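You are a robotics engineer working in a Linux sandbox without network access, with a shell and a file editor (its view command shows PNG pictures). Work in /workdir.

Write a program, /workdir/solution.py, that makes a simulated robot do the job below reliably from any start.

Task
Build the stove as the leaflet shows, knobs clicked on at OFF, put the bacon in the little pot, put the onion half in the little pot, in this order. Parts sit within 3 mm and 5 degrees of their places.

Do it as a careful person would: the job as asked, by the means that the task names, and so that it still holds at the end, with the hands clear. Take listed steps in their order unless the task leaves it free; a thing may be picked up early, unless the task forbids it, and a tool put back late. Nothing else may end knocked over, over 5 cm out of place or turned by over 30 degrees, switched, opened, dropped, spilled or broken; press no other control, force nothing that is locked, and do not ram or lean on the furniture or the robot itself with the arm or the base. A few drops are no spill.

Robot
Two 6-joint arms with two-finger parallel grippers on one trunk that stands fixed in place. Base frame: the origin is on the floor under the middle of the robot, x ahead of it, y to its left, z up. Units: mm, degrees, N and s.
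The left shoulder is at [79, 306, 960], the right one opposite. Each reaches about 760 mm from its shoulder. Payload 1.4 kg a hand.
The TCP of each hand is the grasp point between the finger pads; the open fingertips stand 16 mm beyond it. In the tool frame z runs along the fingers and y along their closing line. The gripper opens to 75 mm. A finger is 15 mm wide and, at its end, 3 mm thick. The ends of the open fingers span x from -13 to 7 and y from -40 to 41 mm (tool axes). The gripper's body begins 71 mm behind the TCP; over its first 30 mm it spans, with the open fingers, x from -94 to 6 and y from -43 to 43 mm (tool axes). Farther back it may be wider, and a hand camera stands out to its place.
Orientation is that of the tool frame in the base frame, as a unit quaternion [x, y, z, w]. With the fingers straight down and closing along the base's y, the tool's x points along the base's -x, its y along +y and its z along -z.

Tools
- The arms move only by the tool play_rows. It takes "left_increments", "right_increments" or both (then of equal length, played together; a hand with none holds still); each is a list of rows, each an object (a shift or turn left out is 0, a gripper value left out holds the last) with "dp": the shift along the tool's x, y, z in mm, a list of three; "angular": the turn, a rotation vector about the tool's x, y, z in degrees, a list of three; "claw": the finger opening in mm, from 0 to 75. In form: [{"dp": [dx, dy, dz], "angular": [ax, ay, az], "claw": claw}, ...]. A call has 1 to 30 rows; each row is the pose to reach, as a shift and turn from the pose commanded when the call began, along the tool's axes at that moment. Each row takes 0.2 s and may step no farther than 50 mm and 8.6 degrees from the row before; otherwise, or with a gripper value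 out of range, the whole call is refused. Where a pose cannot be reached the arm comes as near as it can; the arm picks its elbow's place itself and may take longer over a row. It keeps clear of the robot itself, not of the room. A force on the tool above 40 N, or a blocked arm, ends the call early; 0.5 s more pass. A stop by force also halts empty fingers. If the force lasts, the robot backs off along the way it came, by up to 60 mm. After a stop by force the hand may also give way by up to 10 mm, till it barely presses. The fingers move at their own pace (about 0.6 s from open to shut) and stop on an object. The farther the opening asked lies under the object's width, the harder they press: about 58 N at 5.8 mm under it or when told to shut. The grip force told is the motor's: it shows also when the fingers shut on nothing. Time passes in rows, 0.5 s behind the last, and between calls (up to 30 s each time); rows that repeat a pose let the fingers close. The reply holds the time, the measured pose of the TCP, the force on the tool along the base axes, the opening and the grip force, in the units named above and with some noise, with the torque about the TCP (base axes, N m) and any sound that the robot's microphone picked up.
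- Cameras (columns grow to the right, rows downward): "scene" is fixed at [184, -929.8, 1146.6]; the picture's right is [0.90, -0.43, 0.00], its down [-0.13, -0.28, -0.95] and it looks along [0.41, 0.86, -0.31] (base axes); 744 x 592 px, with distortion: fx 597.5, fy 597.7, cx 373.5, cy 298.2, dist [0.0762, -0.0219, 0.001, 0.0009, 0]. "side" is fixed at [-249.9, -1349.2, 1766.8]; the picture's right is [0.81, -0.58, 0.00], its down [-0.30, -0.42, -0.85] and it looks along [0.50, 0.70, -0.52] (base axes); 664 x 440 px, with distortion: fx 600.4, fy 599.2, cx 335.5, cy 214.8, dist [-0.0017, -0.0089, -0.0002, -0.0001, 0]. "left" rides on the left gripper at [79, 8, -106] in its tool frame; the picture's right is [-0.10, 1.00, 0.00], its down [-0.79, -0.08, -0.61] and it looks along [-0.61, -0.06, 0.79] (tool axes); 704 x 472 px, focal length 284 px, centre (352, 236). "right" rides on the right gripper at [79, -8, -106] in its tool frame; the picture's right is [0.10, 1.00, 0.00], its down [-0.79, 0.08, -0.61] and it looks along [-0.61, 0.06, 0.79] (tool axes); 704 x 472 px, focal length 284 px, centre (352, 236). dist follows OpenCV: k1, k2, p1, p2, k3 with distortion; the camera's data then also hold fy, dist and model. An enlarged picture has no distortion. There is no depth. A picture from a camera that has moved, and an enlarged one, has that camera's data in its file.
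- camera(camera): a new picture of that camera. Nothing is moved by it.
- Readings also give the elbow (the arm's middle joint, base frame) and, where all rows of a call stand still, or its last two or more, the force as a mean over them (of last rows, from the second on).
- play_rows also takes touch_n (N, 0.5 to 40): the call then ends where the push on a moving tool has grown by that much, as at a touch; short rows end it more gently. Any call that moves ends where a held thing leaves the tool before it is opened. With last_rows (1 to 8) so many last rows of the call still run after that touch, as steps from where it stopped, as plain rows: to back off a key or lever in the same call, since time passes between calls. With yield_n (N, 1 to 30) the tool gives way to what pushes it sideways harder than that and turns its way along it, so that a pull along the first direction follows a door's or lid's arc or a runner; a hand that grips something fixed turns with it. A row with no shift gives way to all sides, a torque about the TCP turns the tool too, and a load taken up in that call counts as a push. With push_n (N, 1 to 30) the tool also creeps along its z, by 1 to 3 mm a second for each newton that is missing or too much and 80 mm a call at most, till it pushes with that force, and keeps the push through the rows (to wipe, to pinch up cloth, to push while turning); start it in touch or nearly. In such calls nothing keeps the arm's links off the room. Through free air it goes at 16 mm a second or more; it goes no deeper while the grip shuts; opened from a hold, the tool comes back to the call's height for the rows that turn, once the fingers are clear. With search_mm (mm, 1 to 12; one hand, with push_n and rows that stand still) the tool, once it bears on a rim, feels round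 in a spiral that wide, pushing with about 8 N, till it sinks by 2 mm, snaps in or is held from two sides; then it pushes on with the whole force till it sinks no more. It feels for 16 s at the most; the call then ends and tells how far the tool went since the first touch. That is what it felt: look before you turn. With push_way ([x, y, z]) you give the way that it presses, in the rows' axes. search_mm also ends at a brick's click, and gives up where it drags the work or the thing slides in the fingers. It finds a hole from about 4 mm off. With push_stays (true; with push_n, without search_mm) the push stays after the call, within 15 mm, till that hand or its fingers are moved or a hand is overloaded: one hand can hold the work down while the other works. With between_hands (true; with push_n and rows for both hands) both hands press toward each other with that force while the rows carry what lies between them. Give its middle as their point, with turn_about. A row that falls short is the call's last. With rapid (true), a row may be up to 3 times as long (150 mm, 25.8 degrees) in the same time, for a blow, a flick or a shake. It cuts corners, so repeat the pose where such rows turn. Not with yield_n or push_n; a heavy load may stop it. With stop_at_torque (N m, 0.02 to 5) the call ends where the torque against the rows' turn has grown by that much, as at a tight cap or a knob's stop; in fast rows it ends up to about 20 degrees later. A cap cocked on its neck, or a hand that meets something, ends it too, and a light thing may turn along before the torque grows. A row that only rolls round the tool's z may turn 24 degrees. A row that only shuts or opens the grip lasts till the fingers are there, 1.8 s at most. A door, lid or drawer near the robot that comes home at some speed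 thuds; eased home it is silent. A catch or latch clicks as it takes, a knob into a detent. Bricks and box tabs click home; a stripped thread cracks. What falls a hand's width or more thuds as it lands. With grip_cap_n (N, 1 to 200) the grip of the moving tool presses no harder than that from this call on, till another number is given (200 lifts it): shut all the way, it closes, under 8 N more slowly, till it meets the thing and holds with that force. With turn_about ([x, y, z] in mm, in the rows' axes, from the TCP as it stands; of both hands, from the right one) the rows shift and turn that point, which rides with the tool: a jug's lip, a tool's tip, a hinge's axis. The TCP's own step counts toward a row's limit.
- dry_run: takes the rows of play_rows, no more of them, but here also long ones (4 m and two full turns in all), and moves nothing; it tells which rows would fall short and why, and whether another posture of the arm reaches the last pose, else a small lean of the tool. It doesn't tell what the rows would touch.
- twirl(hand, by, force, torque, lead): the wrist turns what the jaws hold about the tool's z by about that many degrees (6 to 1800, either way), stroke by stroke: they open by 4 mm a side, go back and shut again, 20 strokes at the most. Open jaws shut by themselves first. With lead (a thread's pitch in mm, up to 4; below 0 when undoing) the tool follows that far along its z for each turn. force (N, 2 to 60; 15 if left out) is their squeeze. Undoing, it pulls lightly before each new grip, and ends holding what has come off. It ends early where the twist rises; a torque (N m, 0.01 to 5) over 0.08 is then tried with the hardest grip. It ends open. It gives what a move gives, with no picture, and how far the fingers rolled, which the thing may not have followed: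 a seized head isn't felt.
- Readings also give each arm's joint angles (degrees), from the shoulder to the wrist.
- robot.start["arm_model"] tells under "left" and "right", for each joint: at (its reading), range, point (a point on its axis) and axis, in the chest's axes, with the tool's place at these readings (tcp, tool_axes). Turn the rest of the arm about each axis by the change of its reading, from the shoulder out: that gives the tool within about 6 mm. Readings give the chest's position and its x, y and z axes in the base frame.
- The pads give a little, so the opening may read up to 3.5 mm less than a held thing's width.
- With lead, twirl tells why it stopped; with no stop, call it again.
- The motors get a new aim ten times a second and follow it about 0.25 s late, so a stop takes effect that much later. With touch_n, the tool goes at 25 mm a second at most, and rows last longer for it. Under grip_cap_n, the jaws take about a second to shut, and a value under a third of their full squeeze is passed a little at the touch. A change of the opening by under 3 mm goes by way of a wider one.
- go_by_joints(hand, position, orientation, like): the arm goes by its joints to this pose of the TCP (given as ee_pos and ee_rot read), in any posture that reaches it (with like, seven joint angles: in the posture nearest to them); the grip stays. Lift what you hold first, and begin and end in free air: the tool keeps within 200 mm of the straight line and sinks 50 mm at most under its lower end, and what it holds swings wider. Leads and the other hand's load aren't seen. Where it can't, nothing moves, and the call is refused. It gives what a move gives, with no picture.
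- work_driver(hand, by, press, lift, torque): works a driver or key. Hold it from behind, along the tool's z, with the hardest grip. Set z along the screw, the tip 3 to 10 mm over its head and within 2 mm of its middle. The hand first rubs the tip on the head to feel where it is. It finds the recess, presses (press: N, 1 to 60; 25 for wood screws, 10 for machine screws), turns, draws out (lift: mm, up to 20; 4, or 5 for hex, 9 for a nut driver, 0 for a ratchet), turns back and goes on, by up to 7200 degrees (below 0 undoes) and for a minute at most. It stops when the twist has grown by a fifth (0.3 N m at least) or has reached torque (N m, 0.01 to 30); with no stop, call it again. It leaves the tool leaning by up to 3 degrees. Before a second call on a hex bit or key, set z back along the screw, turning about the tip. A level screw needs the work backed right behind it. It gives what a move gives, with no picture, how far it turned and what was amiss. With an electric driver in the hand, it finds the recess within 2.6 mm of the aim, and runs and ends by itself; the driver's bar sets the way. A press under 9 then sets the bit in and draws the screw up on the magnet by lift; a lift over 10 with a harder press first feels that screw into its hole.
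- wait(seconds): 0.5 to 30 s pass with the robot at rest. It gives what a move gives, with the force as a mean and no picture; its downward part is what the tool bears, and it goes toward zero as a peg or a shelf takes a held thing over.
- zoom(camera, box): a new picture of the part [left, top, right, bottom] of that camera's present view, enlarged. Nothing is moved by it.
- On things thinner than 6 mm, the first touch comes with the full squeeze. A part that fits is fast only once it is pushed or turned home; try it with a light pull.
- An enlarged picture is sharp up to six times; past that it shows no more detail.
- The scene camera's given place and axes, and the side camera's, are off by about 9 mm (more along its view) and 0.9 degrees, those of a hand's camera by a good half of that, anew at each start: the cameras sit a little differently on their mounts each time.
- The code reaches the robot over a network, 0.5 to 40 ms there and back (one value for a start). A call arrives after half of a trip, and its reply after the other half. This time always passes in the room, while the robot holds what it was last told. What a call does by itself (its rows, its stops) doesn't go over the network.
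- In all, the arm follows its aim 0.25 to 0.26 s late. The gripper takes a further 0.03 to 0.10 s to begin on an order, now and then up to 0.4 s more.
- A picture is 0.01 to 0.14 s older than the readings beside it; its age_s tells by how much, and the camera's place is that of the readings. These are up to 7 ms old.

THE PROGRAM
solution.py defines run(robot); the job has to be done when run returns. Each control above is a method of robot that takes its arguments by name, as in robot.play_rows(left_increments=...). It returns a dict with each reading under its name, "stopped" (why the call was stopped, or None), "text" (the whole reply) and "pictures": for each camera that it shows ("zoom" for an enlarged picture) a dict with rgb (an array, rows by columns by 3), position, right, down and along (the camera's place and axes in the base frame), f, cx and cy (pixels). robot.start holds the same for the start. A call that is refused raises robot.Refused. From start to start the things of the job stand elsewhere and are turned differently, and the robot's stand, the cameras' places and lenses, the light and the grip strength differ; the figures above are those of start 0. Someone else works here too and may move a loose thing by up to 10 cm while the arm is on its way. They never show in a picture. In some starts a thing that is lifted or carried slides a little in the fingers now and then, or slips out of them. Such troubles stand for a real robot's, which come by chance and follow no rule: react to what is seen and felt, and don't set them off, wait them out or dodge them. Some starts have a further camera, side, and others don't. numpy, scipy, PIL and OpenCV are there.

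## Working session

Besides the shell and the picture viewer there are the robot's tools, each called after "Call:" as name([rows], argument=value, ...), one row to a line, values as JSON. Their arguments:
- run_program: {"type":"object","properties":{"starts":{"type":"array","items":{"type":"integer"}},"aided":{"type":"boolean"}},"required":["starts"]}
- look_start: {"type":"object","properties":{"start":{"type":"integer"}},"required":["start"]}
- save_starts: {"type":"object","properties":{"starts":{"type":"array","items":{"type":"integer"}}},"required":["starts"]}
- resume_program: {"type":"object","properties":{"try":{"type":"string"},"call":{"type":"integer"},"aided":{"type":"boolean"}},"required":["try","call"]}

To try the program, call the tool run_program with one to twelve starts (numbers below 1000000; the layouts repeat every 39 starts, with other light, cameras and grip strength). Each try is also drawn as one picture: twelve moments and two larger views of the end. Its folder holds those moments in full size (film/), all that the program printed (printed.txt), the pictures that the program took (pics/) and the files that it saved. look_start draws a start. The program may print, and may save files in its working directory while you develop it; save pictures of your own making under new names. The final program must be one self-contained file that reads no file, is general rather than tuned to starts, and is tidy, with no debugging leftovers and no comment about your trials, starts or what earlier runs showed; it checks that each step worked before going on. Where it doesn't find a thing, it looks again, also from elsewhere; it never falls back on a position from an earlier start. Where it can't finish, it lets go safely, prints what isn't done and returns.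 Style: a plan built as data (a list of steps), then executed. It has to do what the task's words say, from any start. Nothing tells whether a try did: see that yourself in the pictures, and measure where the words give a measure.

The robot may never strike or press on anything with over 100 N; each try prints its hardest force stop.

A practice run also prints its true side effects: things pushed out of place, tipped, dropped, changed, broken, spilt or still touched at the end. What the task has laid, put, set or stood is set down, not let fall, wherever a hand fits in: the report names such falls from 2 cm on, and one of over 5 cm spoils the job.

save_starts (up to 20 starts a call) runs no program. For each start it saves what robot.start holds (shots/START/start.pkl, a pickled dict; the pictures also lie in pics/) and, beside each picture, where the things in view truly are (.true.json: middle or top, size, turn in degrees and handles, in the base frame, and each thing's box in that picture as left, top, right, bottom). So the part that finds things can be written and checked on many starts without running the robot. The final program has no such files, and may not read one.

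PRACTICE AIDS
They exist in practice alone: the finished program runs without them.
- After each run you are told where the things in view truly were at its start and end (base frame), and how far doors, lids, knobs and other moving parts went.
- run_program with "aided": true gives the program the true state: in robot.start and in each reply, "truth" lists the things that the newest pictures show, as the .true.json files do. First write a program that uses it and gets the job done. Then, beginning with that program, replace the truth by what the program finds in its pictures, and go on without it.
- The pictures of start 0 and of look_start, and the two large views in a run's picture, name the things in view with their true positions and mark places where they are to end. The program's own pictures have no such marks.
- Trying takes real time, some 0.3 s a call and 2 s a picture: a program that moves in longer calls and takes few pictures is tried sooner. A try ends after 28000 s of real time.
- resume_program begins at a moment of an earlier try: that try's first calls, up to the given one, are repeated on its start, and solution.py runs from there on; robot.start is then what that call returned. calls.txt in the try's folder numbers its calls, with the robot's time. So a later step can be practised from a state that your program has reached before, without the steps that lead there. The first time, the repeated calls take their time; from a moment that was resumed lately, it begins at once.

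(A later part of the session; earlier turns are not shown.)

```bash
cd /workdir && cat src/50_arm.py
```

```text
# ---------------------------------------------------------------- where the arms truly are

class Calibration:
    """A Kalman filter for the stove's place and for all that the motors' readings leave out.

    Each arm has 24 numbers: joint offsets, its footing, its tool's fitting, and offsets that hold for the
    present posture alone. Every sight of the stove corrects them, and the stove's top defines the level.
    """

    LASTING = [1, 1, 1, 3.5, 2.8, 2.8] + [6, 5, 2, 0.3, 1.0, 0.3] + [0.5, 0.5, 0.5, 0.2, 0.2, 0.15]
    PASSING = np.array([0.07, 0.06, 0.06, 0.1, 0.1, 0.09])
    STOVE_DOUBT = np.array([100.0, 100.0, 10.0, 20.0])

    def __init__(self):
        self.state = np.zeros(52)
        self.covariance = np.diag(np.r_[self.STOVE_DOUBT, np.tile(np.r_[self.LASTING, self.PASSING], 2)] ** 2)

    @staticmethod
    def share(side):
        return slice(4, 28) if side > 0 else slice(28, 52)

    def errors(self, side):
        return self.state[self.share(side)].reshape(4, 6)

    @property
    def stove(self):
        return pose(rot_z(self.state[3]), self.state[:3])

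    def put_stove(self, frame):
        """Forget where the stove stood and start from this pose."""
        self.state[:4] = *frame[:3, 3], yaw_of(frame)
        self.covariance[:4] = self.covariance[:, :4] = 0
        self.covariance[:4, :4] = np.diag(self.STOVE_DOUBT ** 2)

    def moved(self, side, travel):
        kept = 0.95 * math.exp(-travel / 25)
        passing = slice(self.share(side).stop - 6, self.share(side).stop)
        self.state[passing] *= kept
        self.covariance[passing] *= kept
        self.covariance[:, passing] *= kept
        self.covariance[passing, passing] += (1 - kept ** 2) * np.diag(self.PASSING ** 2)

    def sensitivity(self, view):
        """How the stove's pose as the view places it, less its estimate, changes with each number."""
        arm, point = view.arm, self.state[:3]
        joints = view.angles + arm.offsets
        tool, by_joints = arm.pose_of(joints), jacobian(arm.side, joints, point)

        def rigid(origin, axes):
            return np.block([[axes, np.radians(np.cross(axes.T, point - origin).T)], [np.zeros((3, 3)), axes]])

        result = np.zeros((6, 52))
        result[[0, 1, 2, 5], [0, 1, 2, 3]] = -1
        result[:, self.share(arm.side)] = np.hstack(
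            [by_joints, rigid(shoulder(arm.side), np.eye(3)), rigid(tool[:3, 3], tool[:3, :3]), by_joints])
        return result

    def doubt(self, view):
        """Covariance of where the stove will show in the view."""
        rates = self.sensitivity(view)
        return rates @ self.covariance @ rates.T

    def absorb(self, view, fit):
        seen, before = inverse(view.frame) @ fit.frame, self.state.copy()
        for _ in range(3):
            miss, rates = difference(view.arm.place(view).frame @ seen, self.stove), self.sensitivity(view)
            gain = self.covariance @ rates.T @ np.linalg.inv(rates @ self.covariance @ rates.T + 4 * fit.covariance)
            self.state = before - gain @ (miss - rates @ (self.state - before))
        self.covariance -= gain @ rates @ self.covariance
        self.covariance = (self.covariance + self.covariance.T) / 2
        view.arm.place(view)


# ---------------------------------------------------------------- moving an arm

class Trouble(Exception):
    """A step did not go as planned; the arm has to draw back and look again."""


class Arm:
    """One arm, steered joint by joint so that each joint's friction, play and sag can be made up for."""

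    FRICTION, FRICTION_PER_TORQUE = np.array([0.3, 0.24, 0.33, 0.62, 0.67, 0.72]), np.array([0, 0.11, 0.09, 0.3, 0, 0])
    BIAS = np.array([0.0, -0.14, -0.14, -0.04, 0.0, 0.0])
    PLAY = np.array([0.17, 0.05, 0.01, 0.02, 0.08, 0.06])
    SAG = np.array([0.0, 0.06, 0.0, 0.72, 0.68, 0.0])
    GIVE = np.array([0.72, 0.72, 0.72, 5.7, 5.7, 5.7])
    LEAST_STEP = np.array([0.12, 0.35, 0.5, 0.4, 0.3, 0.4])

    def __init__(self, robot, hand, calibration):
        self.robot, self.hand, self.side, self.calibration = robot, hand, SIDES[hand], calibration
        self.held, self.grip, self.heard, self.shunned = None, HOME, "", []
        self.slack, self.trim = np.zeros(6), np.zeros(6)
        self.order = self.motors = backward(self.side, self.reading(robot.start))
        self.width = robot.start[hand + "_width"]
        picture = robot.start["pictures"][hand]
        self.nominal_mount = inverse(self.reading(robot.start)) @ camera_frame(picture)
        self.mount_score, self.mount = camera_mount(picture, self.nominal_mount, self.width)

    def reading(self, reply):
        return pose(Rotation.from_quat(reply[self.hand + "_ee_rot"]).as_matrix(), reply[self.hand + "_ee_pos"])

    def turned_to(self, motors):
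        self.slack = np.clip(self.slack - (motors - self.motors), -self.PLAY, self.PLAY)
        self.motors = motors

    @property
    def offsets(self):
        errors = self.calibration.errors(self.side)
        return errors[0] + errors[3]

    def burden(self, joints, push=0.0):
        """Torques from the held part's weight, and from pushing it down with so many newtons."""
        weight = self.held.kind.weight if self.held else 0.0
        return (weight - push) * load_torques(self.side, joints, self.grip[:3, 3])

    @property
    def angles(self):
        return self.motors + self.slack + self.SAG * (weight_torques(self.side, self.motors) + self.burden(self.motors))

    @property
    def joints(self):
        return self.angles + self.offsets

    @property
    def tool(self):
        return self.pose_of(self.joints)

    def ends(self):
        errors, foot = self.calibration.errors(self.side), pose(None, shoulder(self.side))
        return nudged(foot, errors[1]) @ inverse(foot), nudged(HOME, errors[2])

    def pose_of(self, joints):
        footing, fitting = self.ends()
        return footing @ forward(self.side, joints) @ fitting

    def joints_for(self, tools):
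        footing, fitting = self.ends()
        return backward(self.side, inverse(footing) @ tools @ inverse(fitting))

    def spare(self, joints):
        return spare_travel(joints - self.offsets)

    def nearly(self, tool):
        """Joints for a pose, with the tool leant outward by as much as it takes to reach there."""
        axis = np.cross(unit((tool[:3, 3] - shoulder(self.side)) * [1, 1, 0]), UP)
        tools = np.tile(tool, (300, 1, 1))
        tools[:, :3, :3] = Rotation.from_rotvec(np.outer(np.arange(300) / 10, axis), True).as_matrix() @ tool[:3, :3]
        joints = self.joints_for(tools) - self.offsets
        lacking = np.maximum(LOWEST[2] + 2 - joints[:, 2], 0) + np.maximum(joints[:, 3] - HIGHEST[3], 0)
        return np.clip(joints[np.argmin(lacking)], LOWEST, HIGHEST) + self.offsets

    def stance(self, azimuth, distance, height, tilt, twist):
        """Joints for a pose given from the shoulder, with angles counted away from the other arm."""
        place = shoulder(self.side) * [1, 1, 0] + rot_z(self.side * azimuth) @ [distance, 0, height]
        return self.nearly(pose(pointing(self.side * (azimuth + twist), tilt), place))

    def straight(self, tool, first, last, way=UP):
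        """Joint waypoints on a line from a pose, from one distance along it to another."""
        distances = np.linspace(first, last, 2 + int(abs(last - first) / 15))
        return [self.nearly(shift(*way * distance) @ tool) for distance in distances]

    def aimed(self, point, target):
        """Joints that bring a point of the tool to a target by the shoulder and the wrist alone."""
        joints, used = self.joints, [1, 3, 4]
        for _ in range(3):
            now = carry(self.pose_of(joints), point)
            joints[used] += np.linalg.solve(jacobian(self.side, joints, now)[:3, used], target - now)
        return joints

    def blend(self, motors, tool):
        """Take in a reading of the joints and one of the tool's pose."""
        rates = jacobian(self.side, motors, tool[:3, 3])
        miss = difference(tool, forward(self.side, motors))
        self.turned_to(motors + np.linalg.solve(rates.T @ rates + np.eye(6), rates.T @ miss))

    def note(self, reply):
        before = self.motors
        self.blend(np.delete(reply[self.hand + "_joint angles"], 2), self.reading(reply))
        self.calibration.moved(self.side, np.abs(self.motors - before).sum())
        self.width = reply[self.hand + "_width"]
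        self.heard += str(reply.get("heard", ""))
        self.reply = reply  #DBG

    def anchor(self, motors):
        """Give the arm an order in absolute terms, from which all later rows count."""
        motors = np.clip(motors, LOWEST, HIGHEST)
        tool = forward(self.side, motors)
        reply = self.robot.go_by_joints(
            hand=self.hand, position=tool[:3, 3].tolist(), like=np.insert(motors, 2, 0.0).tolist(),
            orientation=Rotation.from_matrix(tool[:3, :3]).as_quat().tolist())
        self.note(reply)
        self.order = self.motors if reply["stopped"] else motors

    def rows_between(self, start, end):
        """The joint orders after start up to end, in steps that a row can take."""
        step = difference(forward(self.side, end), forward(self.side, start))
        if length(step[:3]) < 49.5 and length(step[3:]) < 8.5:
            return [end]
        middle = (start + end) / 2
        return self.rows_between(start, middle) + self.rows_between(middle, end)

    def play(self, orders, claw=None, **options):
        """Play joint orders, one for each row."""
        steps = [step for start, end in zip([self.order, *orders], orders) for step in self.rows_between(start, end)]
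        for chunk in np.array_split(steps, math.ceil(len(steps) / 30)):
            origin = inverse(forward(self.side, self.order))
            moves = [origin @ forward(self.side, order) for order in chunk]
            rows = [{"dp": move[:3, 3].tolist(), "angular": turn_of(move[:3, :3]).tolist()} for move in moves]
            if claw is not None:
                rows[0]["claw"] = float(claw)
            reply = self.robot.play_rows(**{self.hand + "_increments": rows}, **options)
            self.note(reply)
            debug_play(self, reply)  #DBG
            fell_short = re.search(rf"as far as the arm can: row [\d, ]*\b{len(rows)} \(", reply["text"])
            self.order = self.motors if reply["stopped"] or fell_short else chunk[-1]
            if reply["stopped"] or fell_short:
                raise Trouble(f"the {self.hand} arm did not get there: {reply['stopped'] or 'out of reach'}")

    def follow(self, path, rest=1, push=0.0, **options):
        """Follow joint angles row by row, each joint ordered ahead by what its friction will take."""
        now, ways, orders = self.joints, np.zeros(6), []
        for joints in path:
            moving = (np.sign(joints - now) * ways > 0) | (np.abs(joints - now) > 0.4 * self.LEAST_STEP)
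            ways, now = np.where(moving, np.sign(joints - now), ways), np.where(moving, joints, now)
            torques = weight_torques(self.side, now) + self.burden(now)
            motors = now - self.offsets - self.SAG * torques + np.where(ways, ways * self.PLAY, -self.slack)
            friction = self.FRICTION + self.FRICTION_PER_TORQUE * np.abs(torques)
            orders.append(motors + ways * friction + self.BIAS + self.trim - self.GIVE * self.burden(now, push))
        self.play(orders + orders[-1:] * rest, **options)
        self.slack = np.where(ways, -ways * self.PLAY, self.slack)
        self.calibration.moved(self.side, np.abs(np.diff(path, axis=0)).sum())
        debug_follow(self, motors, ways, path, push)  #DBG

    def correct(self, joints):
        """Make a small move in free air; what the joints stay behind is added to the next orders."""
        asked = np.abs(joints - self.joints) > 0.4 * self.LEAST_STEP
        self.follow([joints])
        behind = np.clip((joints - self.joints) * asked, -2, 2)
        self.trim = self.trim + 0.8 * (behind - np.clip(behind, -0.12, 0.12))

    def timed(self, waypoints, pace):
        """Rows along joint waypoints at pace mm a row, starting and ending gently."""
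        dense = np.vstack([np.linspace(a, b, 4, endpoint=False) for a, b in zip(waypoints, waypoints[1:])]
                          + [waypoints[-1]])
        tools = [forward(self.side, joints) for joints in dense]
        steps = [difference(a, b) for a, b in zip(tools[1:], tools)]
        rows = np.cumsum([0] + [max(length(step[:3]), 5.8 * length(step[3:]), 1e-6) / pace for step in steps])
        speeds = np.arange(math.ceil(rows[-1] + 1.5)) + 0.5
        speeds = np.minimum(np.minimum(speeds, speeds[::-1]) / 1.8, 1)
        marks = np.cumsum(speeds) / speeds.sum() * rows[-1]
        return list(np.stack([np.interp(marks, rows, column) for column in dense.T], 1))

    def glide(self, *legs, **options):
        """Move along legs, each given as (joint waypoints, pace)."""
        path = [self.joints]
        for waypoints, pace in legs:
            path += self.timed([path[-1], *waypoints], pace)
        self.follow(path[1:], **options)

    def place(self, view):
        view.frame = self.pose_of(view.angles + self.offsets) @ self.mount
        return view

    def look(self, at=None, size=None):
        """A picture from the hand: all of its view, or size mm round a point."""
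        if at is None:
            reply = self.robot.camera(camera=self.hand)
        else:
            lens = self.robot.start["pictures"][self.hand]
            whole = np.array(lens["rgb"].shape[1::-1])
            local = carry(inverse(self.tool @ self.mount), at)
            half = whole / 2 * np.clip(lens["f"] * size / max(local[2], 1.0) / whole[1], 1 / 6, 1)
            middle = np.clip(local[:2] / max(local[2], 1.0) * lens["f"] + whole / 2, half, whole - half)
            box = np.r_[middle - half, middle + half].round().astype(int).tolist()
            reply = self.robot.zoom(camera=self.hand, box=box)
        picture = reply["pictures"][self.hand if at is None else "zoom"]
        self.blend(self.motors, camera_frame(picture) @ inverse(self.nominal_mount))
        view = View(picture)
        view.arm, view.angles = self, self.angles
        view.blind = gripper_mask(self.place(view), self.tool, self.width)
        debug_look(self, view, picture)  #DBG
        return view
```

```bash
cd /workdir && cat src/80_actions.py src/90_run.py
```

```text
# ---------------------------------------------------------------- doing the work

# Stances of a hand: azimuth (outward) and distance from its shoulder, height, tilt and twist.
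PARKED = (35, 250, 1000, 0, 0)
LOOKOUTS = ((12, 225, 1000, -8, 0), (12, 380, 1020, 3, 0), (-35, 400, 1020, 5, 0), (-35, 235, 1000, -8, 0))
MORE_LOOKOUTS = ((28, 300, 990, -5, -25), (-10, 310, 960, -5, 0), (-55, 330, 980, 0, 20))
FAST, STEADY, SLOW = 45, 18, 7
TRIES = 9


class Builder:
    """Looks at the table and moves the parts, one arm at a time."""

    def __init__(self, robot):
        self.calibration = Calibration()
        self.arms = [Arm(robot, hand, self.calibration) for hand in SIDES]
        self.scene = Scene(self.calibration)
        self.working, self.aim, self.last_seen, self.stove_lost = None, None, None, False

    # -- moving

    def travel(self, arm, goal, **options):
        """Lift the hand, take it over whatever stands in its way, and bring it down to a pose."""
        self.use(arm)
        start, points, routes = arm.tool, hand_points(OPEN), []
        if arm.held:
            underside = np.vstack([circle(arm.held.kind.radius, 0, 24), circle(arm.held.kind.radius / 2, 0)])
            points = np.vstack([points, np.c_[carry(arm.grip, underside), np.zeros(len(underside))]])
        blocks = self.scene.blocks(arm.held)
        for height in max(start[2, 3] + 15, goal[2, 3]) + np.arange(0, 200, 15):
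            up, down = arm.straight(start, 0, height - start[2, 3]), arm.straight(goal, height - goal[2, 3], 0)
            across = np.array([arm.pose_of(joints) for joints in np.linspace(up[-1], down[0], 30)])
            crowded = ((25 - gaps(blocks, across, points, enough=25.0).min(1)) ** 2).sum()
            routes.append((crowded + height / 3, up, down))
            if crowded < 5:
                break
        _, up, down = min(routes, key=lambda route: route[0])
        arm.trim = np.zeros(6)
        arm.glide((up[1:], STEADY), (down[:1], FAST), (down[1:], STEADY), **options)

    def use(self, arm):
        """Make room for this arm by parking the other one."""
        if self.working not in (None, arm):
            self.travel(self.working, self.working.pose_of(self.working.stance(*PARKED)))
        self.working = arm

    # -- looking

    def look_round(self, arm, stances):
        views = []
        for stance in stances:
            if self.scene.boards:
                self.travel(arm, arm.pose_of(arm.stance(*stance)), rest=2, claw=OPEN)
            else:
                arm.glide(([arm.stance(*stance)], FAST), rest=2)
            views.append(arm.look())
        return views

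    def look_down(self, arm, point, height, short=15, tilt=5, twist=0):
        """A view from a hand at that height above a point, and short of it."""
        way = (point - shoulder(arm.side))[:2]
        distance = np.clip(length(way) - short, 235, 500)
        return self.look_round(arm, [(arm.side * heading(way) - twist / 5, distance, point[2] + height, tilt, twist)])[0]

    def sight_stove(self, view):
        """Correct the calibration by the stove as the view shows it; give the fit."""
        arm = view.arm
        fit = fit_stove(self.scene, view, [(arm.held.kind.shape, arm.tool @ arm.grip)] if arm.held else [])
        debug_note("   stove", fit.score, fit.count, difference(fit.frame, self.scene.stove))  #DBG
        if fit.score > GOOD_FIT + 0.05:
            self.calibration.absorb(view, fit)
        return fit

    def discover_stove(self, arm):
        """Look round for the stove, wherever it stands; give the views."""
        views, found = [], []
        for stances in (LOOKOUTS, MORE_LOOKOUTS):
            views += self.look_round(arm, stances)
            found += [(find_stove(view), view) for view in views[len(found):]]
            fit, view = max(found, key=lambda pair: (pair[0].score - 0.3) * pair[0].count)
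            if fit.score > GOOD_FIT and fit.count > 300:
                self.calibration.put_stove(fit.frame)
                self.calibration.absorb(view, fit)
                self.stove_lost = False
                return views
        raise Trouble(f"the {arm.hand} camera does not show the stove")

    def calibrate(self, arm, views):
        """Look at the stove from three sides, and take in the other views of it as well; give all views."""
        close = []
        for how in ((190, 60, 10, 0), (140, 70, 10, 35), (140, 120, 25, -35)):
            close.append(self.look_down(arm, self.scene.stove[:3, 3], *how))
            self.sight_stove(close[-1])
        for view in views:
            self.calibration.moved(arm.side, math.inf)
            self.sight_stove(arm.place(view))
        arm.glide(([arm.stance(0, 300, 1000, 0, 0), arm.stance(*PARKED)], FAST))
        return views + close

    def survey(self):
        """Find the stove, the boards and the parts."""
        for arm in self.arms:
            arm.anchor(arm.stance(*PARKED))
        left, right = self.arms
        views = self.calibrate(left, self.discover_stove(left))
        views += self.calibrate(right, self.look_round(right, LOOKOUTS))
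        for view in views:
            view.arm.place(view)
        fits = [find_board(self.scene, views, side) for side in SIDES.values()]
        self.scene.boards = [fit.frame for fit in fits]
        self.take_stock(views)
        debug_note("survey", self.calibration.state[:4], [(f.score, f.frame[:3, 3]) for f in fits], [(t.kind.name, t.frame[:3, 3]) for t in self.scene.loose])  #DBG
        self.search(MORE_LOOKOUTS)

    def take_stock(self, views):
        """Search the views for all parts whose places are not known."""
        for kinds, count in self.scene.lacking():
            find_parts(self.scene, views, kinds, count)

    def search(self, *rounds):
        """While parts are lacking, look for them: where one was last seen, then from the rounds of stances."""
        if self.last_seen is not None and self.scene.lacking():
            self.take_stock([self.look_down(self.working, self.last_seen, 190, short) for short in (70, -30)])
        self.last_seen = None
        for stances, arm in itertools.product(rounds, sorted(self.arms, key=lambda arm: arm is not self.working)):
            if self.scene.lacking():
                self.take_stock(self.look_round(arm, stances))

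    def lose(self, thing, words):
        self.scene.loose.remove(thing)
        self.last_seen, self.aim = thing.frame[:3, 3], None
        raise Trouble(f"the {thing.kind.name} {words}")

    def inspect(self, arm, thing):
        """Measure a loose part from close by."""
        kind, scene, place = thing.kind, self.scene, thing.frame[:3, 3]
        view = arm.look(carry(thing.frame, UP * kind.height / 2), 2 * kind.radius + 60)
        others = [(STOVE, scene.stove), *scene.bodies(thing)]
        fit = fit_part(scene, [view], kind, [thing.frame, *scene.rests(kind, place, yaw_of(thing.frame))], 12, others)
        if fit.score < GOOD_FIT + 0.15:
            free = refine([view], [(kind.shape, HOME)], thing.frame, spread(4, 5), others)
            turned = fit_any_turn(scene, [view], kind, place, 25, others)
            fit = best_fit([fit, turned, free._replace(score=free.score - 0.06)])
        debug_fit("inspect", view, kind, fit, thing.frame, others)  #DBG
        if fit.score < POOR_FIT:
            self.lose(thing, "is not where it was")
        thing.frame = fit.frame

    def measure_grip(self, view):
        """Find how the held part sits in the hand."""
        arm = view.arm
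        kind, tool = arm.held.kind, arm.tool
        axes = np.kron(np.eye(2), tool[:3, :3])
        prior = axes @ spread((3, 0.7, 3), (1.5, 4, 2)) @ axes.T
        pitched = [tool @ pose(rot_y(angle)) @ arm.grip for angle in (0, -10, 10, -20, 20)]
        fit = fit_near(view, kind, pitched[0], prior, (), pitched, 14)
        debug_fit("in hand", view, kind, fit, pitched[0], [], tool)  #DBG
        if fit.score < POOR_FIT:
            raise Trouble(f"the {kind.name} does not show in the hand")
        arm.grip = inverse(tool) @ fit.frame

    def seen_on_stove(self, view, thing, landing):
        """The fit of a part that should sit at landing, and by how much it is off in the stove's axes."""
        scene = self.scene
        place, others = scene.stove @ landing, [(STOVE, scene.stove), *scene.bodies(thing)]
        tries = [place @ pose(rot_z(yaw)) for yaw in ((0, -8, 8) if thing.kind.period else (0,))]
        fit = fit_near(view, thing.kind, place, spread(2.5, (3, 3, 4)), others, tries, 15)
        debug_fit("check", view, thing.kind, fit, place, others, place)  #DBG
        return fit, difference(inverse(scene.stove) @ fit.frame, landing)

    # -- handling

    def approach(self, things, step):
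        """Bring a hand over the part that is easiest to take to its place, and plan its carry from a close look."""
        seen = None
        for _ in range(5):
            leg, thing = min(((plan_leg(self.scene, self.arms, thing, goals_of(self.scene, step, thing.kind)), thing)
                              for thing in things), key=lambda pair: pair[0].cost)
            debug_note(" leg", thing.kind.name, leg.arm.hand, leg.cost, "tilt", 180 - lean_of(leg.hold), "final", leg.final, leg.arm.joints_for(thing.frame @ leg.hold), leg.arm.joints_for(self.scene.stove @ leg.landing @ leg.hold))  #DBG
            if not math.isfinite(leg.cost):
                self.lose(thing, "cannot be carried to its place from where it seems to be")
            things, self.aim = [thing], thing.frame @ leg.hold
            hover = thing.frame @ shift(z=HOVER) @ leg.hold
            off = difference(hover, leg.arm.tool)
            if seen is leg.arm and length(off[:3]) < 25 and length(off[3:]) < 25:
                return thing, leg
            self.travel(leg.arm, hover, claw=OPEN)
            self.inspect(leg.arm, thing)
            seen = leg.arm
        raise Trouble(f"no hold on the {thing.kind.name} was found")

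    def take(self, thing, leg):
        """Close the fingers on a part."""
        arm, kind, tool = leg.arm, thing.kind, thing.frame @ leg.hold
        way = arm.straight(tool, 30, 0, thing.frame[:3, 2])
        arm.glide((way[:1], STEADY), (way[1:], SLOW), claw=opening(self.scene.blocks(thing), tool, leg.width))
        for _ in range(3):
            miss = difference(arm.tool, tool)
            debug_note("   take miss", miss)  #DBG
            if length(miss[:2]) < 1.8 and abs(miss[2] - 0.2) < 1.4 or miss[2] > 6:
                break
            arm.correct(arm.aimed(np.zeros(3), tool[:3, 3]))
        if length(difference(arm.tool, tool)[:3]) > 5:
            raise Trouble(f"the fingers did not get round the {kind.name}")
        arm.play([arm.order], claw=0, grip_cap_n=kind.squeeze)
        debug_note("   gripped", arm.width, leg.width, arm.reply[arm.hand + "_finger_force"], difference(arm.tool, tool))  #DBG
        if not 0.78 * leg.width < arm.width < leg.width + 4.5:
            raise Trouble(f"the fingers did not close on the {kind.name}")
        arm.held, arm.grip, arm.heard = thing, inverse(arm.tool) @ thing.frame, ""
        arm.grip[1, 3] = inverse(leg.hold)[1, 3]

    def lower(self, arm, landing, entry):
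        """Line the held part up over its guide and let it down; tell how far it stays above its landing."""
        aim, shoulder_only = max(entry - 2.5, 0), np.eye(6)[1]
        first = arm.nearly(shift(z=aim) @ landing @ inverse(arm.grip))
        rise = shoulder_only / jacobian(arm.side, first, landing[:3, 3])[2, 1]
        arm.glide(([first + rise * (entry - aim + 7)], SLOW))
        for _ in range(4):
            first = arm.aimed(arm.grip[:3, 3], landing[:3, 3] + aim * UP)
            debug_note("   line up", first - arm.joints)  #DBG
            if np.abs(first - arm.joints)[3:].max() < 0.2:
                break
            arm.correct(np.where(shoulder_only, arm.joints, first))
        first = np.where(shoulder_only, first, arm.joints)
        for depth in (aim + 2, aim + 6):
            way = arm.straight(arm.pose_of(first), 0, -depth) if aim > 5 else [first, first - rise * depth]
            arm.glide((way if depth < aim + 6 else way[-1:], 0.6 * SLOW))
            miss = difference(arm.tool @ arm.grip, landing)
            debug_note("   lowered", miss, arm.reply[arm.hand + "_wrist_force"])  #DBG
            if miss[2] < 1.2:
                break
        return miss[2]

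    def press(self, arm):
        """Push the held knob down, harder and harder, till it clicks."""
        seated = arm.joints
        for push in (6, 9, 12, 16, 20, 25):
            if "snap" not in arm.heard:
                arm.follow([seated], push=push)
                debug_note("   push", push, difference(arm.tool, arm.pose_of(seated)), arm.reply[arm.hand + "_wrist_force"])  #DBG
        if "snap" not in arm.heard:
            raise Trouble("the knob did not click")

    def set_down(self, leg):
        """Carry the held part to its landing and let it go there."""
        arm, scene, kind = leg.arm, self.scene, leg.arm.held.kind
        self.aim = scene.stove @ leg.landing @ leg.hold
        self.travel(arm, scene.stove @ leg.landing @ shift(z=leg.entry + 22) @ inverse(arm.grip))
        for attempt in range(3):
            view = arm.look()
            self.measure_grip(view)
            fit = self.sight_stove(view)
            if fit.count > 250 and fit.score < POOR_FIT:
                self.stove_lost = True
                raise Trouble("the stove is not where it was")
            above = self.lower(arm, scene.stove @ leg.landing, leg.entry)
            if above < (max(3.0, leg.entry / 2) if leg.entry and attempt < 2 else 7):
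                break
            arm.glide((arm.straight(arm.tool, 0, leg.entry + 22 - above), STEADY))
        else:
            raise Trouble(f"the {kind.name} does not go down on its place")
        if kind is KNOB and leg.final:
            self.press(arm)
        self.let_go(arm, leg.entry)

    def let_go(self, arm, entry=0.0):
        """Relax the arm, open the fingers and draw them back."""
        thing, arm.held, arm.trim = arm.held, None, np.zeros(6)
        arm.follow([arm.joints], rest=0)
        thing.frame = arm.tool @ arm.grip
        arm.play([arm.order], claw=opening(self.scene.blocks(thing), arm.tool, arm.width + 1.5))
        arm.glide((arm.straight(arm.tool, 0, 20), SLOW), (arm.straight(arm.tool, 35, entry + HOVER), STEADY))

    def check(self, arm, thing, landing):
        """Look at a part that was just set down; if it sits as it should, count it as built in."""
        kind, scene, food = thing.kind, self.scene, thing.kind.squeeze == GENTLE
        self.aim = None
        arm.play([arm.order], claw=OPEN)
        if food:
            landing = pose(landing[:3, :3], (*landing[:2, 3], scene.pot.frame[2, 3] + POT_FLOOR))
        for again in (False, True):
            place = (scene.stove @ landing)[:3, 3]
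            view = self.look_down(arm, place, 125) if again or food or kind is POT else arm.look()
            self.sight_stove(view)
            fit, off = self.seen_on_stove(view, thing, landing)
            fine = length(off[:2]) < 2.3 and abs(off[2]) < 3 and length(off[3:5]) < 4 and abs(off[5]) < 4
            if fit.score > POOR_FIT and (fine or food):
                break
        else:
            if fit.score > GOOD_FIT and kind is not KNOB:
                thing.frame = fit.frame
                raise Trouble(f"the {kind.name} does not sit right")
            off[:] = 0
        scene.loose.remove(thing)
        scene.built.append(thing)
        thing.frame = nudged(landing, off * [1, 1, 0, 0, 0, 1])

    def recover(self):
        """After trouble: put back what the hand still holds, draw the hand back and give it a fresh order."""
        arm = self.working
        if self.aim is not None:
            arm.shunned.append(self.aim)
        self.aim = None
        try:
            if arm.held and arm.width > 2:
                arm.glide((arm.straight(arm.tool, 0, 15), SLOW))
                self.travel(arm, shift(z=25) @ arm.held.frame @ inverse(arm.grip))
                self.lower(arm, arm.held.frame, 0.0)
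                self.let_go(arm)
        except Trouble as trouble:
            print(trouble)
        arm.held, arm.trim = None, np.zeros(6)
        arm.play([arm.order], claw=min(arm.width + 10, OPEN))
        arm.glide((arm.straight(arm.tool, 0, 45), STEADY))
        arm.anchor(arm.motors)

    def carry_out(self, step):
        """Do one step of the plan; tell whether it worked."""
        debug_note("STEP", step.words, time.time() - DBG["t0"])  #DBG
        thing, troubled = None, False
        for _ in range(TRIES):
            try:
                if troubled:
                    self.recover()
                if self.stove_lost:
                    self.calibrate(self.working, self.discover_stove(self.working))
                if self.last_seen is not None or not any(loose.kind.name == step.name for loose in self.scene.loose):
                    self.search(LOOKOUTS, MORE_LOOKOUTS)
                things = [loose for loose in self.scene.loose if loose.kind.name == step.name]
                if not things:
                    return False
                troubled = False
                thing, leg = self.approach([thing] if thing in things else things, step)
                self.take(thing, leg)
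                self.set_down(leg)
                if leg.final:
                    self.check(leg.arm, thing, leg.landing)
                    return True
            except Trouble as trouble:
                print(trouble)
                debug_note("TROUBLE", trouble)  #DBG
                troubled = True
        self.recover()
        return False


# ---------------------------------------------------------------- the plan

# seat is the part's pose on the stove (None: in the pot); entry is how high above it the part meets its guide.
Step = namedtuple("Step", "words name seat entry")

PLAN = [
    Step("click the left knob on at OFF", KNOB.name, shift(*STEMS[0], 3.3), 12.7),
    Step("click the right knob on at OFF", KNOB.name, shift(*STEMS[1], 3.3), 12.7),
    Step("put an alloy base on the left tube", BASE.name, shift(*BURNERS[0], 5.0), 14.2),
    Step("put an alloy base on the right tube", BASE.name, shift(*BURNERS[1], 5.0), 14.2),
    Step("put a brass ring on the left base", RING.name, shift(*BURNERS[0], 16.6), 6.6),
    Step("put a brass ring on the right base", RING.name, shift(*BURNERS[1], 16.6), 6.6),
    Step("put a black cover on the left ring", COVER.name, shift(*BURNERS[0], 23.8), 4.5),
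    Step("put a black cover on the right ring", COVER.name, shift(*BURNERS[1], 23.8), 4.5),
    Step("put a pan support round the left burner", SUPPORT.name, shift(*BURNERS[0], 0.0), 4.9),
    Step("put a pan support round the right burner", SUPPORT.name, shift(*BURNERS[1], 0.0), 4.9),
    Step("put the little pot on the right support", POT.name, shift(*BURNERS[1], 49.6), 0.0),
    Step("put the bacon in the little pot", BACON.name, None, 0.0),
    Step("put the onion half in the little pot", ONION.name, None, 0.0),
]


def run(robot):
    robot = debug_start(robot)  #DBG
    builder, done = Builder(robot), 0
    try:
        builder.survey()
        while done < len(PLAN) and builder.carry_out(PLAN[done]):
            done += 1
        builder.use(None)
    except (Trouble, robot.Refused) as trouble:
        print(trouble)
    finally: debug_save(robot, state=builder.calibration.state)  #DBG
    for step in PLAN[done:]:
        print("not done:", step.words)
```

```bash
cd /workdir && cat src/55_scene.py src/60_seeing.py src/70_planning.py
```

```text
# ---------------------------------------------------------------- what stands where

ROBOT_BLOCKS = [Block(shift(30), 900, (125, 430), 10)] + [
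    Block(pose(None, shoulder(side)), 100, radius=70) for side in SIDES.values()]
WORKTOP = 740.0
FAR = (3000.0, 3000.0)


class Thing:
    """A part: loose, with its pose in the base frame, or built in, with its pose on the stove."""

    def __init__(self, kind, frame):
        self.kind, self.frame = kind, frame


def beside(block, points):
    """How far points lie outside a block's outline, and how high above its top."""
    local = carry(inverse(block.frame), points)
    outside = np.abs(local[..., :2]) - block.half
    distance = np.linalg.norm(np.maximum(outside, 0), axis=-1) + np.minimum(outside.max(-1), 0) - block.radius
    return np.abs(distance) - block.wall if block.wall else distance, local[..., 2] - block.top


def placed(blocks, frame):
    return [block._replace(frame=frame @ block.frame) for block in blocks]


def gaps(blocks, tools, points, enough=30.0):
    """The gap between each block and points (with their padding) that ride with each of the tool poses."""
    world = points[:, :3] @ tools[:, :3, :3].transpose(0, 2, 1) + tools[:, None, :3, 3]
    result = np.full((len(blocks), len(tools)), enough)
    x, y, z = world.transpose(2, 0, 1).astype(np.float32)
    margin = (points[:, 3] + enough).astype(np.float32)
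    for row, block in zip(result, blocks):
        (a, b, c), (cx, cy, cz) = block.frame[:3, 2].tolist(), block.frame[:3, 3].tolist()
        size = math.hypot(*block.half) + block.radius + block.wall + margin + 40 * math.hypot(a, b)
        near = ((np.abs(x - cx) < size) & (np.abs(y - cy) < size)
                & (a * x + b * y + c * z < a * cx + b * cy + c * cz + block.top + margin))
        which, point = np.nonzero(near)
        np.minimum.at(row, which, np.maximum(*beside(block, world[which, point])) - points[point, 3])
    return result


class Scene:
    """All that the robot knows of the table."""

    def __init__(self, calibration):
        self.calibration, self.boards, self.loose, self.built = calibration, [], [], []

    @property
    def stove(self):
        return self.calibration.stove

    @property
    def table(self):
        return self.stove[2, 3] - STOVE_HEIGHT

    @property
    def pot(self):
        return next(thing for thing in self.built if thing.kind is POT)

    def things(self, without=None):
        """Kind and pose in the base frame of each part."""
        return ([(thing.kind, thing.frame) for thing in self.loose if thing is not without]
                + [(thing.kind, self.stove @ thing.frame) for thing in self.built if thing is not without])

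    def lacking(self):
        """For each sort of part of which some are not known: its ways of lying and how many."""
        known = [kind.name for kind, _ in self.things()]
        return [(kinds, number - known.count(kinds[0].name)) for kinds, number in PARTS
                if known.count(kinds[0].name) < number]

    def bodies(self, without=None):
        return [(kind.shape, frame) for kind, frame in self.things(without)]

    def extent(self):
        """Two corners of the part of the table that the stove and the boards take up."""
        corners = np.vstack([carry(self.stove, rectangle(*STOVE_HALF, 0))]
                            + [carry(board, rectangle(*BOARD_HALF, 0)) for board in self.boards])
        return corners.min(0)[:2], corners.max(0)[:2]

    def blocks(self, without=None):
        """All obstacles. The hand stays in front of the leaflet and the clutter, and near the boards."""
        low, high = self.extent()
        blocks = ROBOT_BLOCKS + placed(STOVE_BLOCKS, self.stove) + [
            Block(HOME, self.table, FAR),
            Block(pose(rot_y(-63), (high[0] + 25, 0, self.table)), 0, FAR),
            Block(pose(rot_x(90), (0, high[1] + 170, 0)), 0, FAR),
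            Block(pose(rot_x(-90), (0, low[1] - 300, 0)), 0, FAR)]
        for board in self.boards:
            blocks += placed(BOARD_BLOCKS, board)
        for kind, frame in self.things(without):
            blocks += placed(kind.blocks, frame)
        return blocks

    def ledges(self):
        return [block for board in self.boards for block in placed(BOARD_BLOCKS[:1], board)] + placed(
            STOVE_BLOCKS[:1], self.stove)

    def grounded(self, places):
        """Points on the surface at these places (x, y)."""
        points = np.concatenate([places, np.full_like(places[..., :1], self.table)], -1)
        for ledge in self.ledges():
            points[..., 2] = np.where(beside(ledge, points)[0] < 0, ledge.frame[2, 3] + ledge.top, points[..., 2])
        return points

    def rests(self, kind, place, yaw):
        """The poses in which a part may lie about there: flat, or leaning on a board's edge."""
        round_about = self.grounded(place[:2] + circle(10, 0)[:, :2])
        frames = [pose(rot_z(yaw), (*place[:2], level)) for level in np.unique(round_about[:, 2])]
        for ledge in self.ledges()[:-1]:
            distance, *steps = beside(ledge, np.r_[place[:2], 0] + np.eye(4, 3, -1)[:3])[0]
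            outward = unit(np.r_[np.array(steps) - distance, 0])
            profile = kind.shape.edges[:, :3] @ np.c_[outward @ rot_z(yaw), UP]
            extent = -profile[profile[:, 1] < BOARD_HEIGHT - 1, 0].min()
            for lean in range(3, 40) if -8 < distance < extent + 3 else ():
                away, height = (profile @ rot_z(lean)[:2, :2]).T
                if (height[away < -np.clip(distance, 2, extent - 3)] - height.min() > BOARD_HEIGHT - 0.3).all():
                    rotation = turn(np.cross(UP, outward) * lean) @ rot_z(yaw)
                    frames.append(pose(rotation, (*place[:2], self.table - height.min())))
                    break
        return frames

    def free_spots(self, thing):
        """Flat places between and on the boards where a part can be set down for a while."""
        low, high = self.extent()
        radius = thing.kind.radius
        spots = self.grounded(floor_grid(low + [radius - 35, radius], high - radius, 30).reshape(-1, 2))
        rim = self.grounded(spots[:, None, :2] + circle(radius + 6, 0)[:, :2])
        free = (np.ptp(rim[..., 2], axis=1) < 1) & (spots[:, 2] < self.table + 2 * BOARD_HEIGHT)
        for block in self.blocks(thing):
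            distance, height = beside(block, spots)
            free &= (distance > radius + (14 if thing.kind is not POT else 26)) | (height > -1) | (
                (height > -BOARD_HEIGHT - 1) & (distance > radius + 6))
        return spots[free]


# ---------------------------------------------------------------- finding things in pictures

GOOD_FIT, POOR_FIT = 0.45, 0.36


def best_fit(fits):
    return max(fits, key=lambda fit: fit.score, default=Fit(HOME, 0.0, 0, None))


def fit_stove_about(view, frame, turns, others=()):
    """The best fit of the stove some centimetres round a pose, turned by about one of the angles."""
    bodies = [(STOVE, HOME)]
    starts = slide(view, bodies, [frame @ pose(rot_z(yaw)) for yaw in turns], 60, others, grain=3, keep=3)
    fits = [refine([view], bodies, start, spread(15, 4), others, reach=8) for _, start in starts]
    return best_fit(fit for fit in fits if fit.count > 100)


def find_stove(view, others=()):
    """The best fit of the stove anywhere within reach."""
    places = floor_grid((250, -500), (800, 700), 16)
    origins = np.dstack([places, np.full(places.shape[:2], WORKTOP + STOVE_HEIGHT)])
    turns = [yaw + half for yaw in range(-12, 13, 6) for half in (0, 180)]
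    return best_fit(fit_stove_about(view, frame, turns, others)
                    for _, frame in likely_places([view], STOVE_COLOURS, origins, range(0, 180, 12), 3))


def fit_stove(scene, view, others=()):
    """The stove near where it is expected in the view."""
    doubt, bodies = np.sqrt(np.diag(scene.calibration.doubt(view))), [(STOVE, HOME)]
    others = [*scene.bodies(view.arm.held), *others]
    if doubt[:3].max() > 8:
        return fit_stove_about(view, scene.stove, range(-8, 9, 4), others)
    prior = spread(3 * doubt[:3] + 1, 3 * doubt[3:] + 0.4)
    starts = slide(view, bodies, [scene.stove], 4 * doubt[:3].max() + 6, others, grain=2, keep=2)
    fits = [refine([view], bodies, scene.stove, prior, others, 6 if doubt[:3].max() > 3 else 3, start)
            for _, start in starts]
    return best_fit(fit for fit in fits if fit.count > 40)


def fit_near(view, kind, expected, prior, others, tries, reach):
    """The fit of a part that should be at expected; where that is poor, the tries are slid over the view."""
    bodies = [(kind.shape, HOME)]
    fit = refine([view], bodies, expected, prior, others, reach=2.5)
    if fit.score > GOOD_FIT + 0.15:
        return fit
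    return best_fit([fit] + [refine([view], bodies, start, 4 * prior, others, reach=2)
                             for _, start in slide(view, bodies, tries, reach, others, keep=4)])


def find_board(scene, views, side):
    """The best fit of a board on that side of the stove."""
    middle = scene.stove[:2, 3] + [0, side * 390]
    places = floor_grid(middle - 200, middle + 200, 6)
    origins = np.dstack([places, np.full(places.shape[:2], scene.table)])
    prior, others = spread((15, 15, 0.5), (0.1, 0.1, 3)), [(STOVE, scene.stove)]
    return best_fit(refine(views, [(BOARD, HOME)], frame, prior, others, reach=8)
                    for _, frame in likely_places(views, BOARD_COLOURS, origins, (-6, 0, 6), 6))


def fit_part(scene, views, kind, frames, reach, others, keep=4):
    """The best fit of a part that rests as one of the frames does, within reach (mm) of there."""
    view, bodies, fits = views[0], [(kind.shape, HOME)], []
    eye = view.frame[:3, 3]
    for _, start in slide(view, bodies, frames, reach, others, grain=1.5, keep=keep):
        height = min(frames, key=lambda frame: np.abs(frame - start)[:3, :3].sum())[2, 3]
        place = eye + (start[:3, 3] - eye) * (height - eye[2]) / (start[2, 3] - eye[2])
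        for rest in scene.rests(kind, place, yaw_of(start)):
            if abs(lean_of(rest) - lean_of(start)) < 16:
                place = eye + (start[:3, 3] - eye) * (rest[2, 3] - eye[2]) / (start[2, 3] - eye[2])
                lean, slack = (6.0, 3.0) if lean_of(rest) > 1 else (0.6, 1.0)
                prior = spread((6, 6, slack), (lean, lean, 12 if kind.period else lean))
                fit = refine(views, bodies, pose(rest[:3, :3], place), prior, others, reach=2.5)
                fits.append(fit._replace(score=fit.score - 0.002 * lean))
    return best_fit(fits)


def fit_any_turn(scene, views, kind, place, reach, others):
    """The best fit of a part near a place, however it is turned."""
    yaws = range(0, kind.period, 15 if kind.radius < 40 else 8) or [0]
    frames = [rest for yaw in yaws for rest in scene.rests(kind, place, yaw)]
    fit = fit_part(scene, views, kind, frames, reach, others, keep=4 if kind.period else 2)
    if kind.period and fit.score > 0.2:
        frames = [fit.frame @ pose(rot_z(yaw)) for yaw in yaws]
        fit = best_fit([fit, fit_part(scene, views, kind, frames, 2, others)])
    return fit


def clearest_views(views, kind, place, others):
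    """The few views that show most of a part at that place, the best first."""
    def worth(view):
        return len(view.contour([(kind.shape, pose(None, place))], others)) / length(view.frame[:3, 3] - place)

    ranked = sorted(((worth(view), view) for view in views), key=lambda pair: -pair[0])
    return [view for value, view in ranked[:3] if value > 0.4 * ranked[0][0]]


def find_parts(scene, views, kinds, count):
    """Add up to count more parts of these kinds to the scene, where no known thing is."""
    low, high = scene.extent()
    origins = scene.grounded(floor_grid(low - [110, 230], high + [0, 170], 5))
    found = []
    for match, frame in likely_places(views, kinds[0].colours, origins, [0], 14):
        place = frame[:3, 3]
        if len(found) > count + 1 or match < 0.1 or overlaps(scene.things(), kinds[0], frame):
            continue
        others = [(STOVE, scene.stove)] + [body for body in scene.bodies() if length(body[1][:3, 3] - place) < 220]
        clear = clearest_views(views, kinds[0], place, others)
        for kind in kinds if clear else ():
            fit = fit_any_turn(scene, clear, kind, place, 14, others)
            found.append((fit.score + 0.2 * match, fit.score, Thing(kind, fit.frame)))
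            debug_note("candidate", kind.name, place, match, fit.score, fit.frame[:3, 3], lean_of(fit.frame), yaw_of(fit.frame))  #DBG
    for _, score, thing in sorted(found, key=lambda entry: -entry[0]):
        if count and score > POOR_FIT and not overlaps(scene.things(), thing.kind, thing.frame):
            scene.loose.append(thing)
            count -= 1


def overlaps(things, kind, frame):
    return any(length((place[:3, 3] - frame[:3, 3])[:2]) < 0.75 * (other.radius + kind.radius) for other, place in things)


# ---------------------------------------------------------------- choosing holds and routes

HOVER, FINGER_GAP, RELAY_COST = 50.0, 4.0, 9.0

# A place for a part: its pose on the stove, the turns that are as good, how high above it the part meets its
# guide, and its cost.
Goal = namedtuple("Goal", "seat turns entry cost")

# One carry. hold is the tool's pose on the part, landing the part's pose on the stove when it is set down.
Leg = namedtuple("Leg", "cost arm hold width landing entry final")


def crowding(blocks, tools, width):
    """The cost of each tool pose from how near the hand comes to obstacles."""
    free = gaps(blocks, tools, hand_points(width), enough=10.0)
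    return (1.5 * np.maximum(3 - free, 0) ** 2 + (10 - free) / 10).sum(0)


def opening(blocks, tool, width):
    """How far to open the fingers round a part, so that they have room on both their sides."""
    least = crowding(blocks, tool[None], width + 2 * FINGER_GAP)
    for gap in (10.0, 8.0, 6.0, 5.0):
        if crowding(blocks, tool[None], width + 3 * gap) < least + 1:
            return min(width + 2 * gap, OPEN)
    return width + 2 * FINGER_GAP


def posture_costs(arm, tools):
    """The cost of each tool pose from how awkward it is for the arm; endless if out of reach."""
    joints, raised = arm.joints_for(tools), arm.joints_for(shift(z=0.6 * HOVER) @ tools)
    elbow, sway, roll = (joints[..., k] - arm.offsets[k] for k in (2, 4, 5))
    costs = (np.maximum(62 - elbow, elbow - 130).clip(0) / 14) ** 2 + ((sway - 90) / 30) ** 2 + (roll / 70) ** 2
    for failed in arm.shunned:
        near = np.linalg.norm(tools[:, :3, 3] - failed[:3, 3], axis=1) < 30
        costs += 8 * near * np.exp(6 * ((tools[:, :3, :3] * failed[:3, :3]).sum((1, 2)) - 3))
    return np.where((arm.spare(joints) > 4) & (arm.spare(raised) > 1), costs, np.inf)


def hold_costs(arms, kind, frame, turns, blocks):
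    """The cost of each hold on a part that stands at frame and is turned, by turn, arm, azimuth and variant."""
    tools, allowed = frame @ kind.holds.poses, np.isfinite(kind.holds.costs)
    wanted = np.any([np.roll(allowed, angle // AZIMUTHS.step, 0) for angle in turns], 0)
    costs = np.full((len(arms), *wanted.shape), np.inf)
    costs[:, wanted] = [posture_costs(arm, tools[wanted]) for arm in arms]
    for width in np.unique(kind.holds.widths) if blocks else ():
        chosen = (costs.min(0) < 25) & (kind.holds.widths == width)
        costs[:, chosen] += crowding(blocks, tools[chosen], width + 2 * FINGER_GAP)
        costs[:, ~chosen & (kind.holds.widths == width)] = np.inf
    return np.array([np.roll(costs, -angle // AZIMUTHS.step, 1) for angle in turns])


def plan_leg(scene, arms, thing, goals):
    """The next carry on a part's cheapest way to one of its goals.

    Where no hand can take it there in one hold, it is first set down where it can be taken anew.
    """
    kind, blocks = thing.kind, scene.blocks(thing)
    take = hold_costs(arms, kind, thing.frame, [0], blocks)[0] + kind.holds.costs
    take += [np.abs(arm.joints_for(thing.frame @ kind.holds.poses) - arm.joints).sum(-1).clip(0, 90) / 30
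             for arm in arms]

    def cheapest(costs, goal, final):
        which, arm, azimuth, variant = np.unravel_index(np.argmin(costs), costs.shape)
        return Leg(costs.min(), arms[arm], kind.holds.poses[azimuth, variant], kind.holds.widths[variant],
                   goal.seat @ pose(rot_z(goal.turns[which])), goal.entry, final)

    legs, finish = [], np.full_like(take, np.inf)
    for goal in sorted(goals, key=lambda goal: goal.cost):
        if goal.cost < finish.min() + 4:
            put = 2 * hold_costs(arms, kind, scene.stove @ goal.seat, goal.turns, blocks) + goal.cost
            legs.append(cheapest(take + put, goal, True))
            finish = np.minimum(finish, put.min(0) + kind.holds.costs)

    def relay(spot, obstacles):
        goal = Goal(inverse(scene.stove) @ shift(*spot), range(0, kind.period or 360, 10), 0.0, RELAY_COST)
        there = hold_costs(arms, kind, shift(*spot), goal.turns, obstacles)
        return cheapest(take + there + (there + finish).min((1, 2, 3), keepdims=True) + goal.cost, goal, False)

    if min(leg.cost for leg in legs) > take.min() + finish.min() + RELAY_COST:
        bounds = sorted(((relay(spot, []).cost, *spot) for spot in scene.free_spots(thing)))
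        for bound, *spot in bounds[:25]:
            if bound + 2 < min(leg.cost for leg in legs):
                legs.append(relay(spot, blocks))
    return min(legs, key=lambda leg: leg.cost)


def goals_in_pot(scene, kind):
    """Places in the pot for a piece of food, with room left for another; lower and farther ones cost less."""
    floor = scene.pot.frame[:3, 3] + POT_FLOOR * UP
    inside = [thing for thing in scene.built if thing.kind.squeeze == GENTLE]
    outward = inverse(scene.stove)[:2, 0]
    goals = []
    for place in np.vstack([circle(POT_FLOOR_RADIUS - kind.radius - 4, 0), circle(20, 0)[:12 * bool(inside)]]):
        touch = max((thing.kind.radius + kind.radius + 1 - length((thing.frame[:3, 3] - floor - place)[:2])
                     for thing in inside), default=0)
        cost = max(touch, 0) ** 2 if inside else 1 - place[:2] @ outward / length(place)
        goals += [Goal(shift(*floor + place + drop * UP), ALL_ROUND, POT.height - POT_FLOOR - drop, cost + extra)
                  for drop, extra in ((0, 0), (7, 3), (14, 7), (24, 20), (34, 30))]
    return goals


def goals_of(scene, step, kind):
    if step.seat is None:
        return goals_in_pot(scene, kind)
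    return [Goal(step.seat, range(0, 360, kind.period or 10), step.entry, 0.0)]
```

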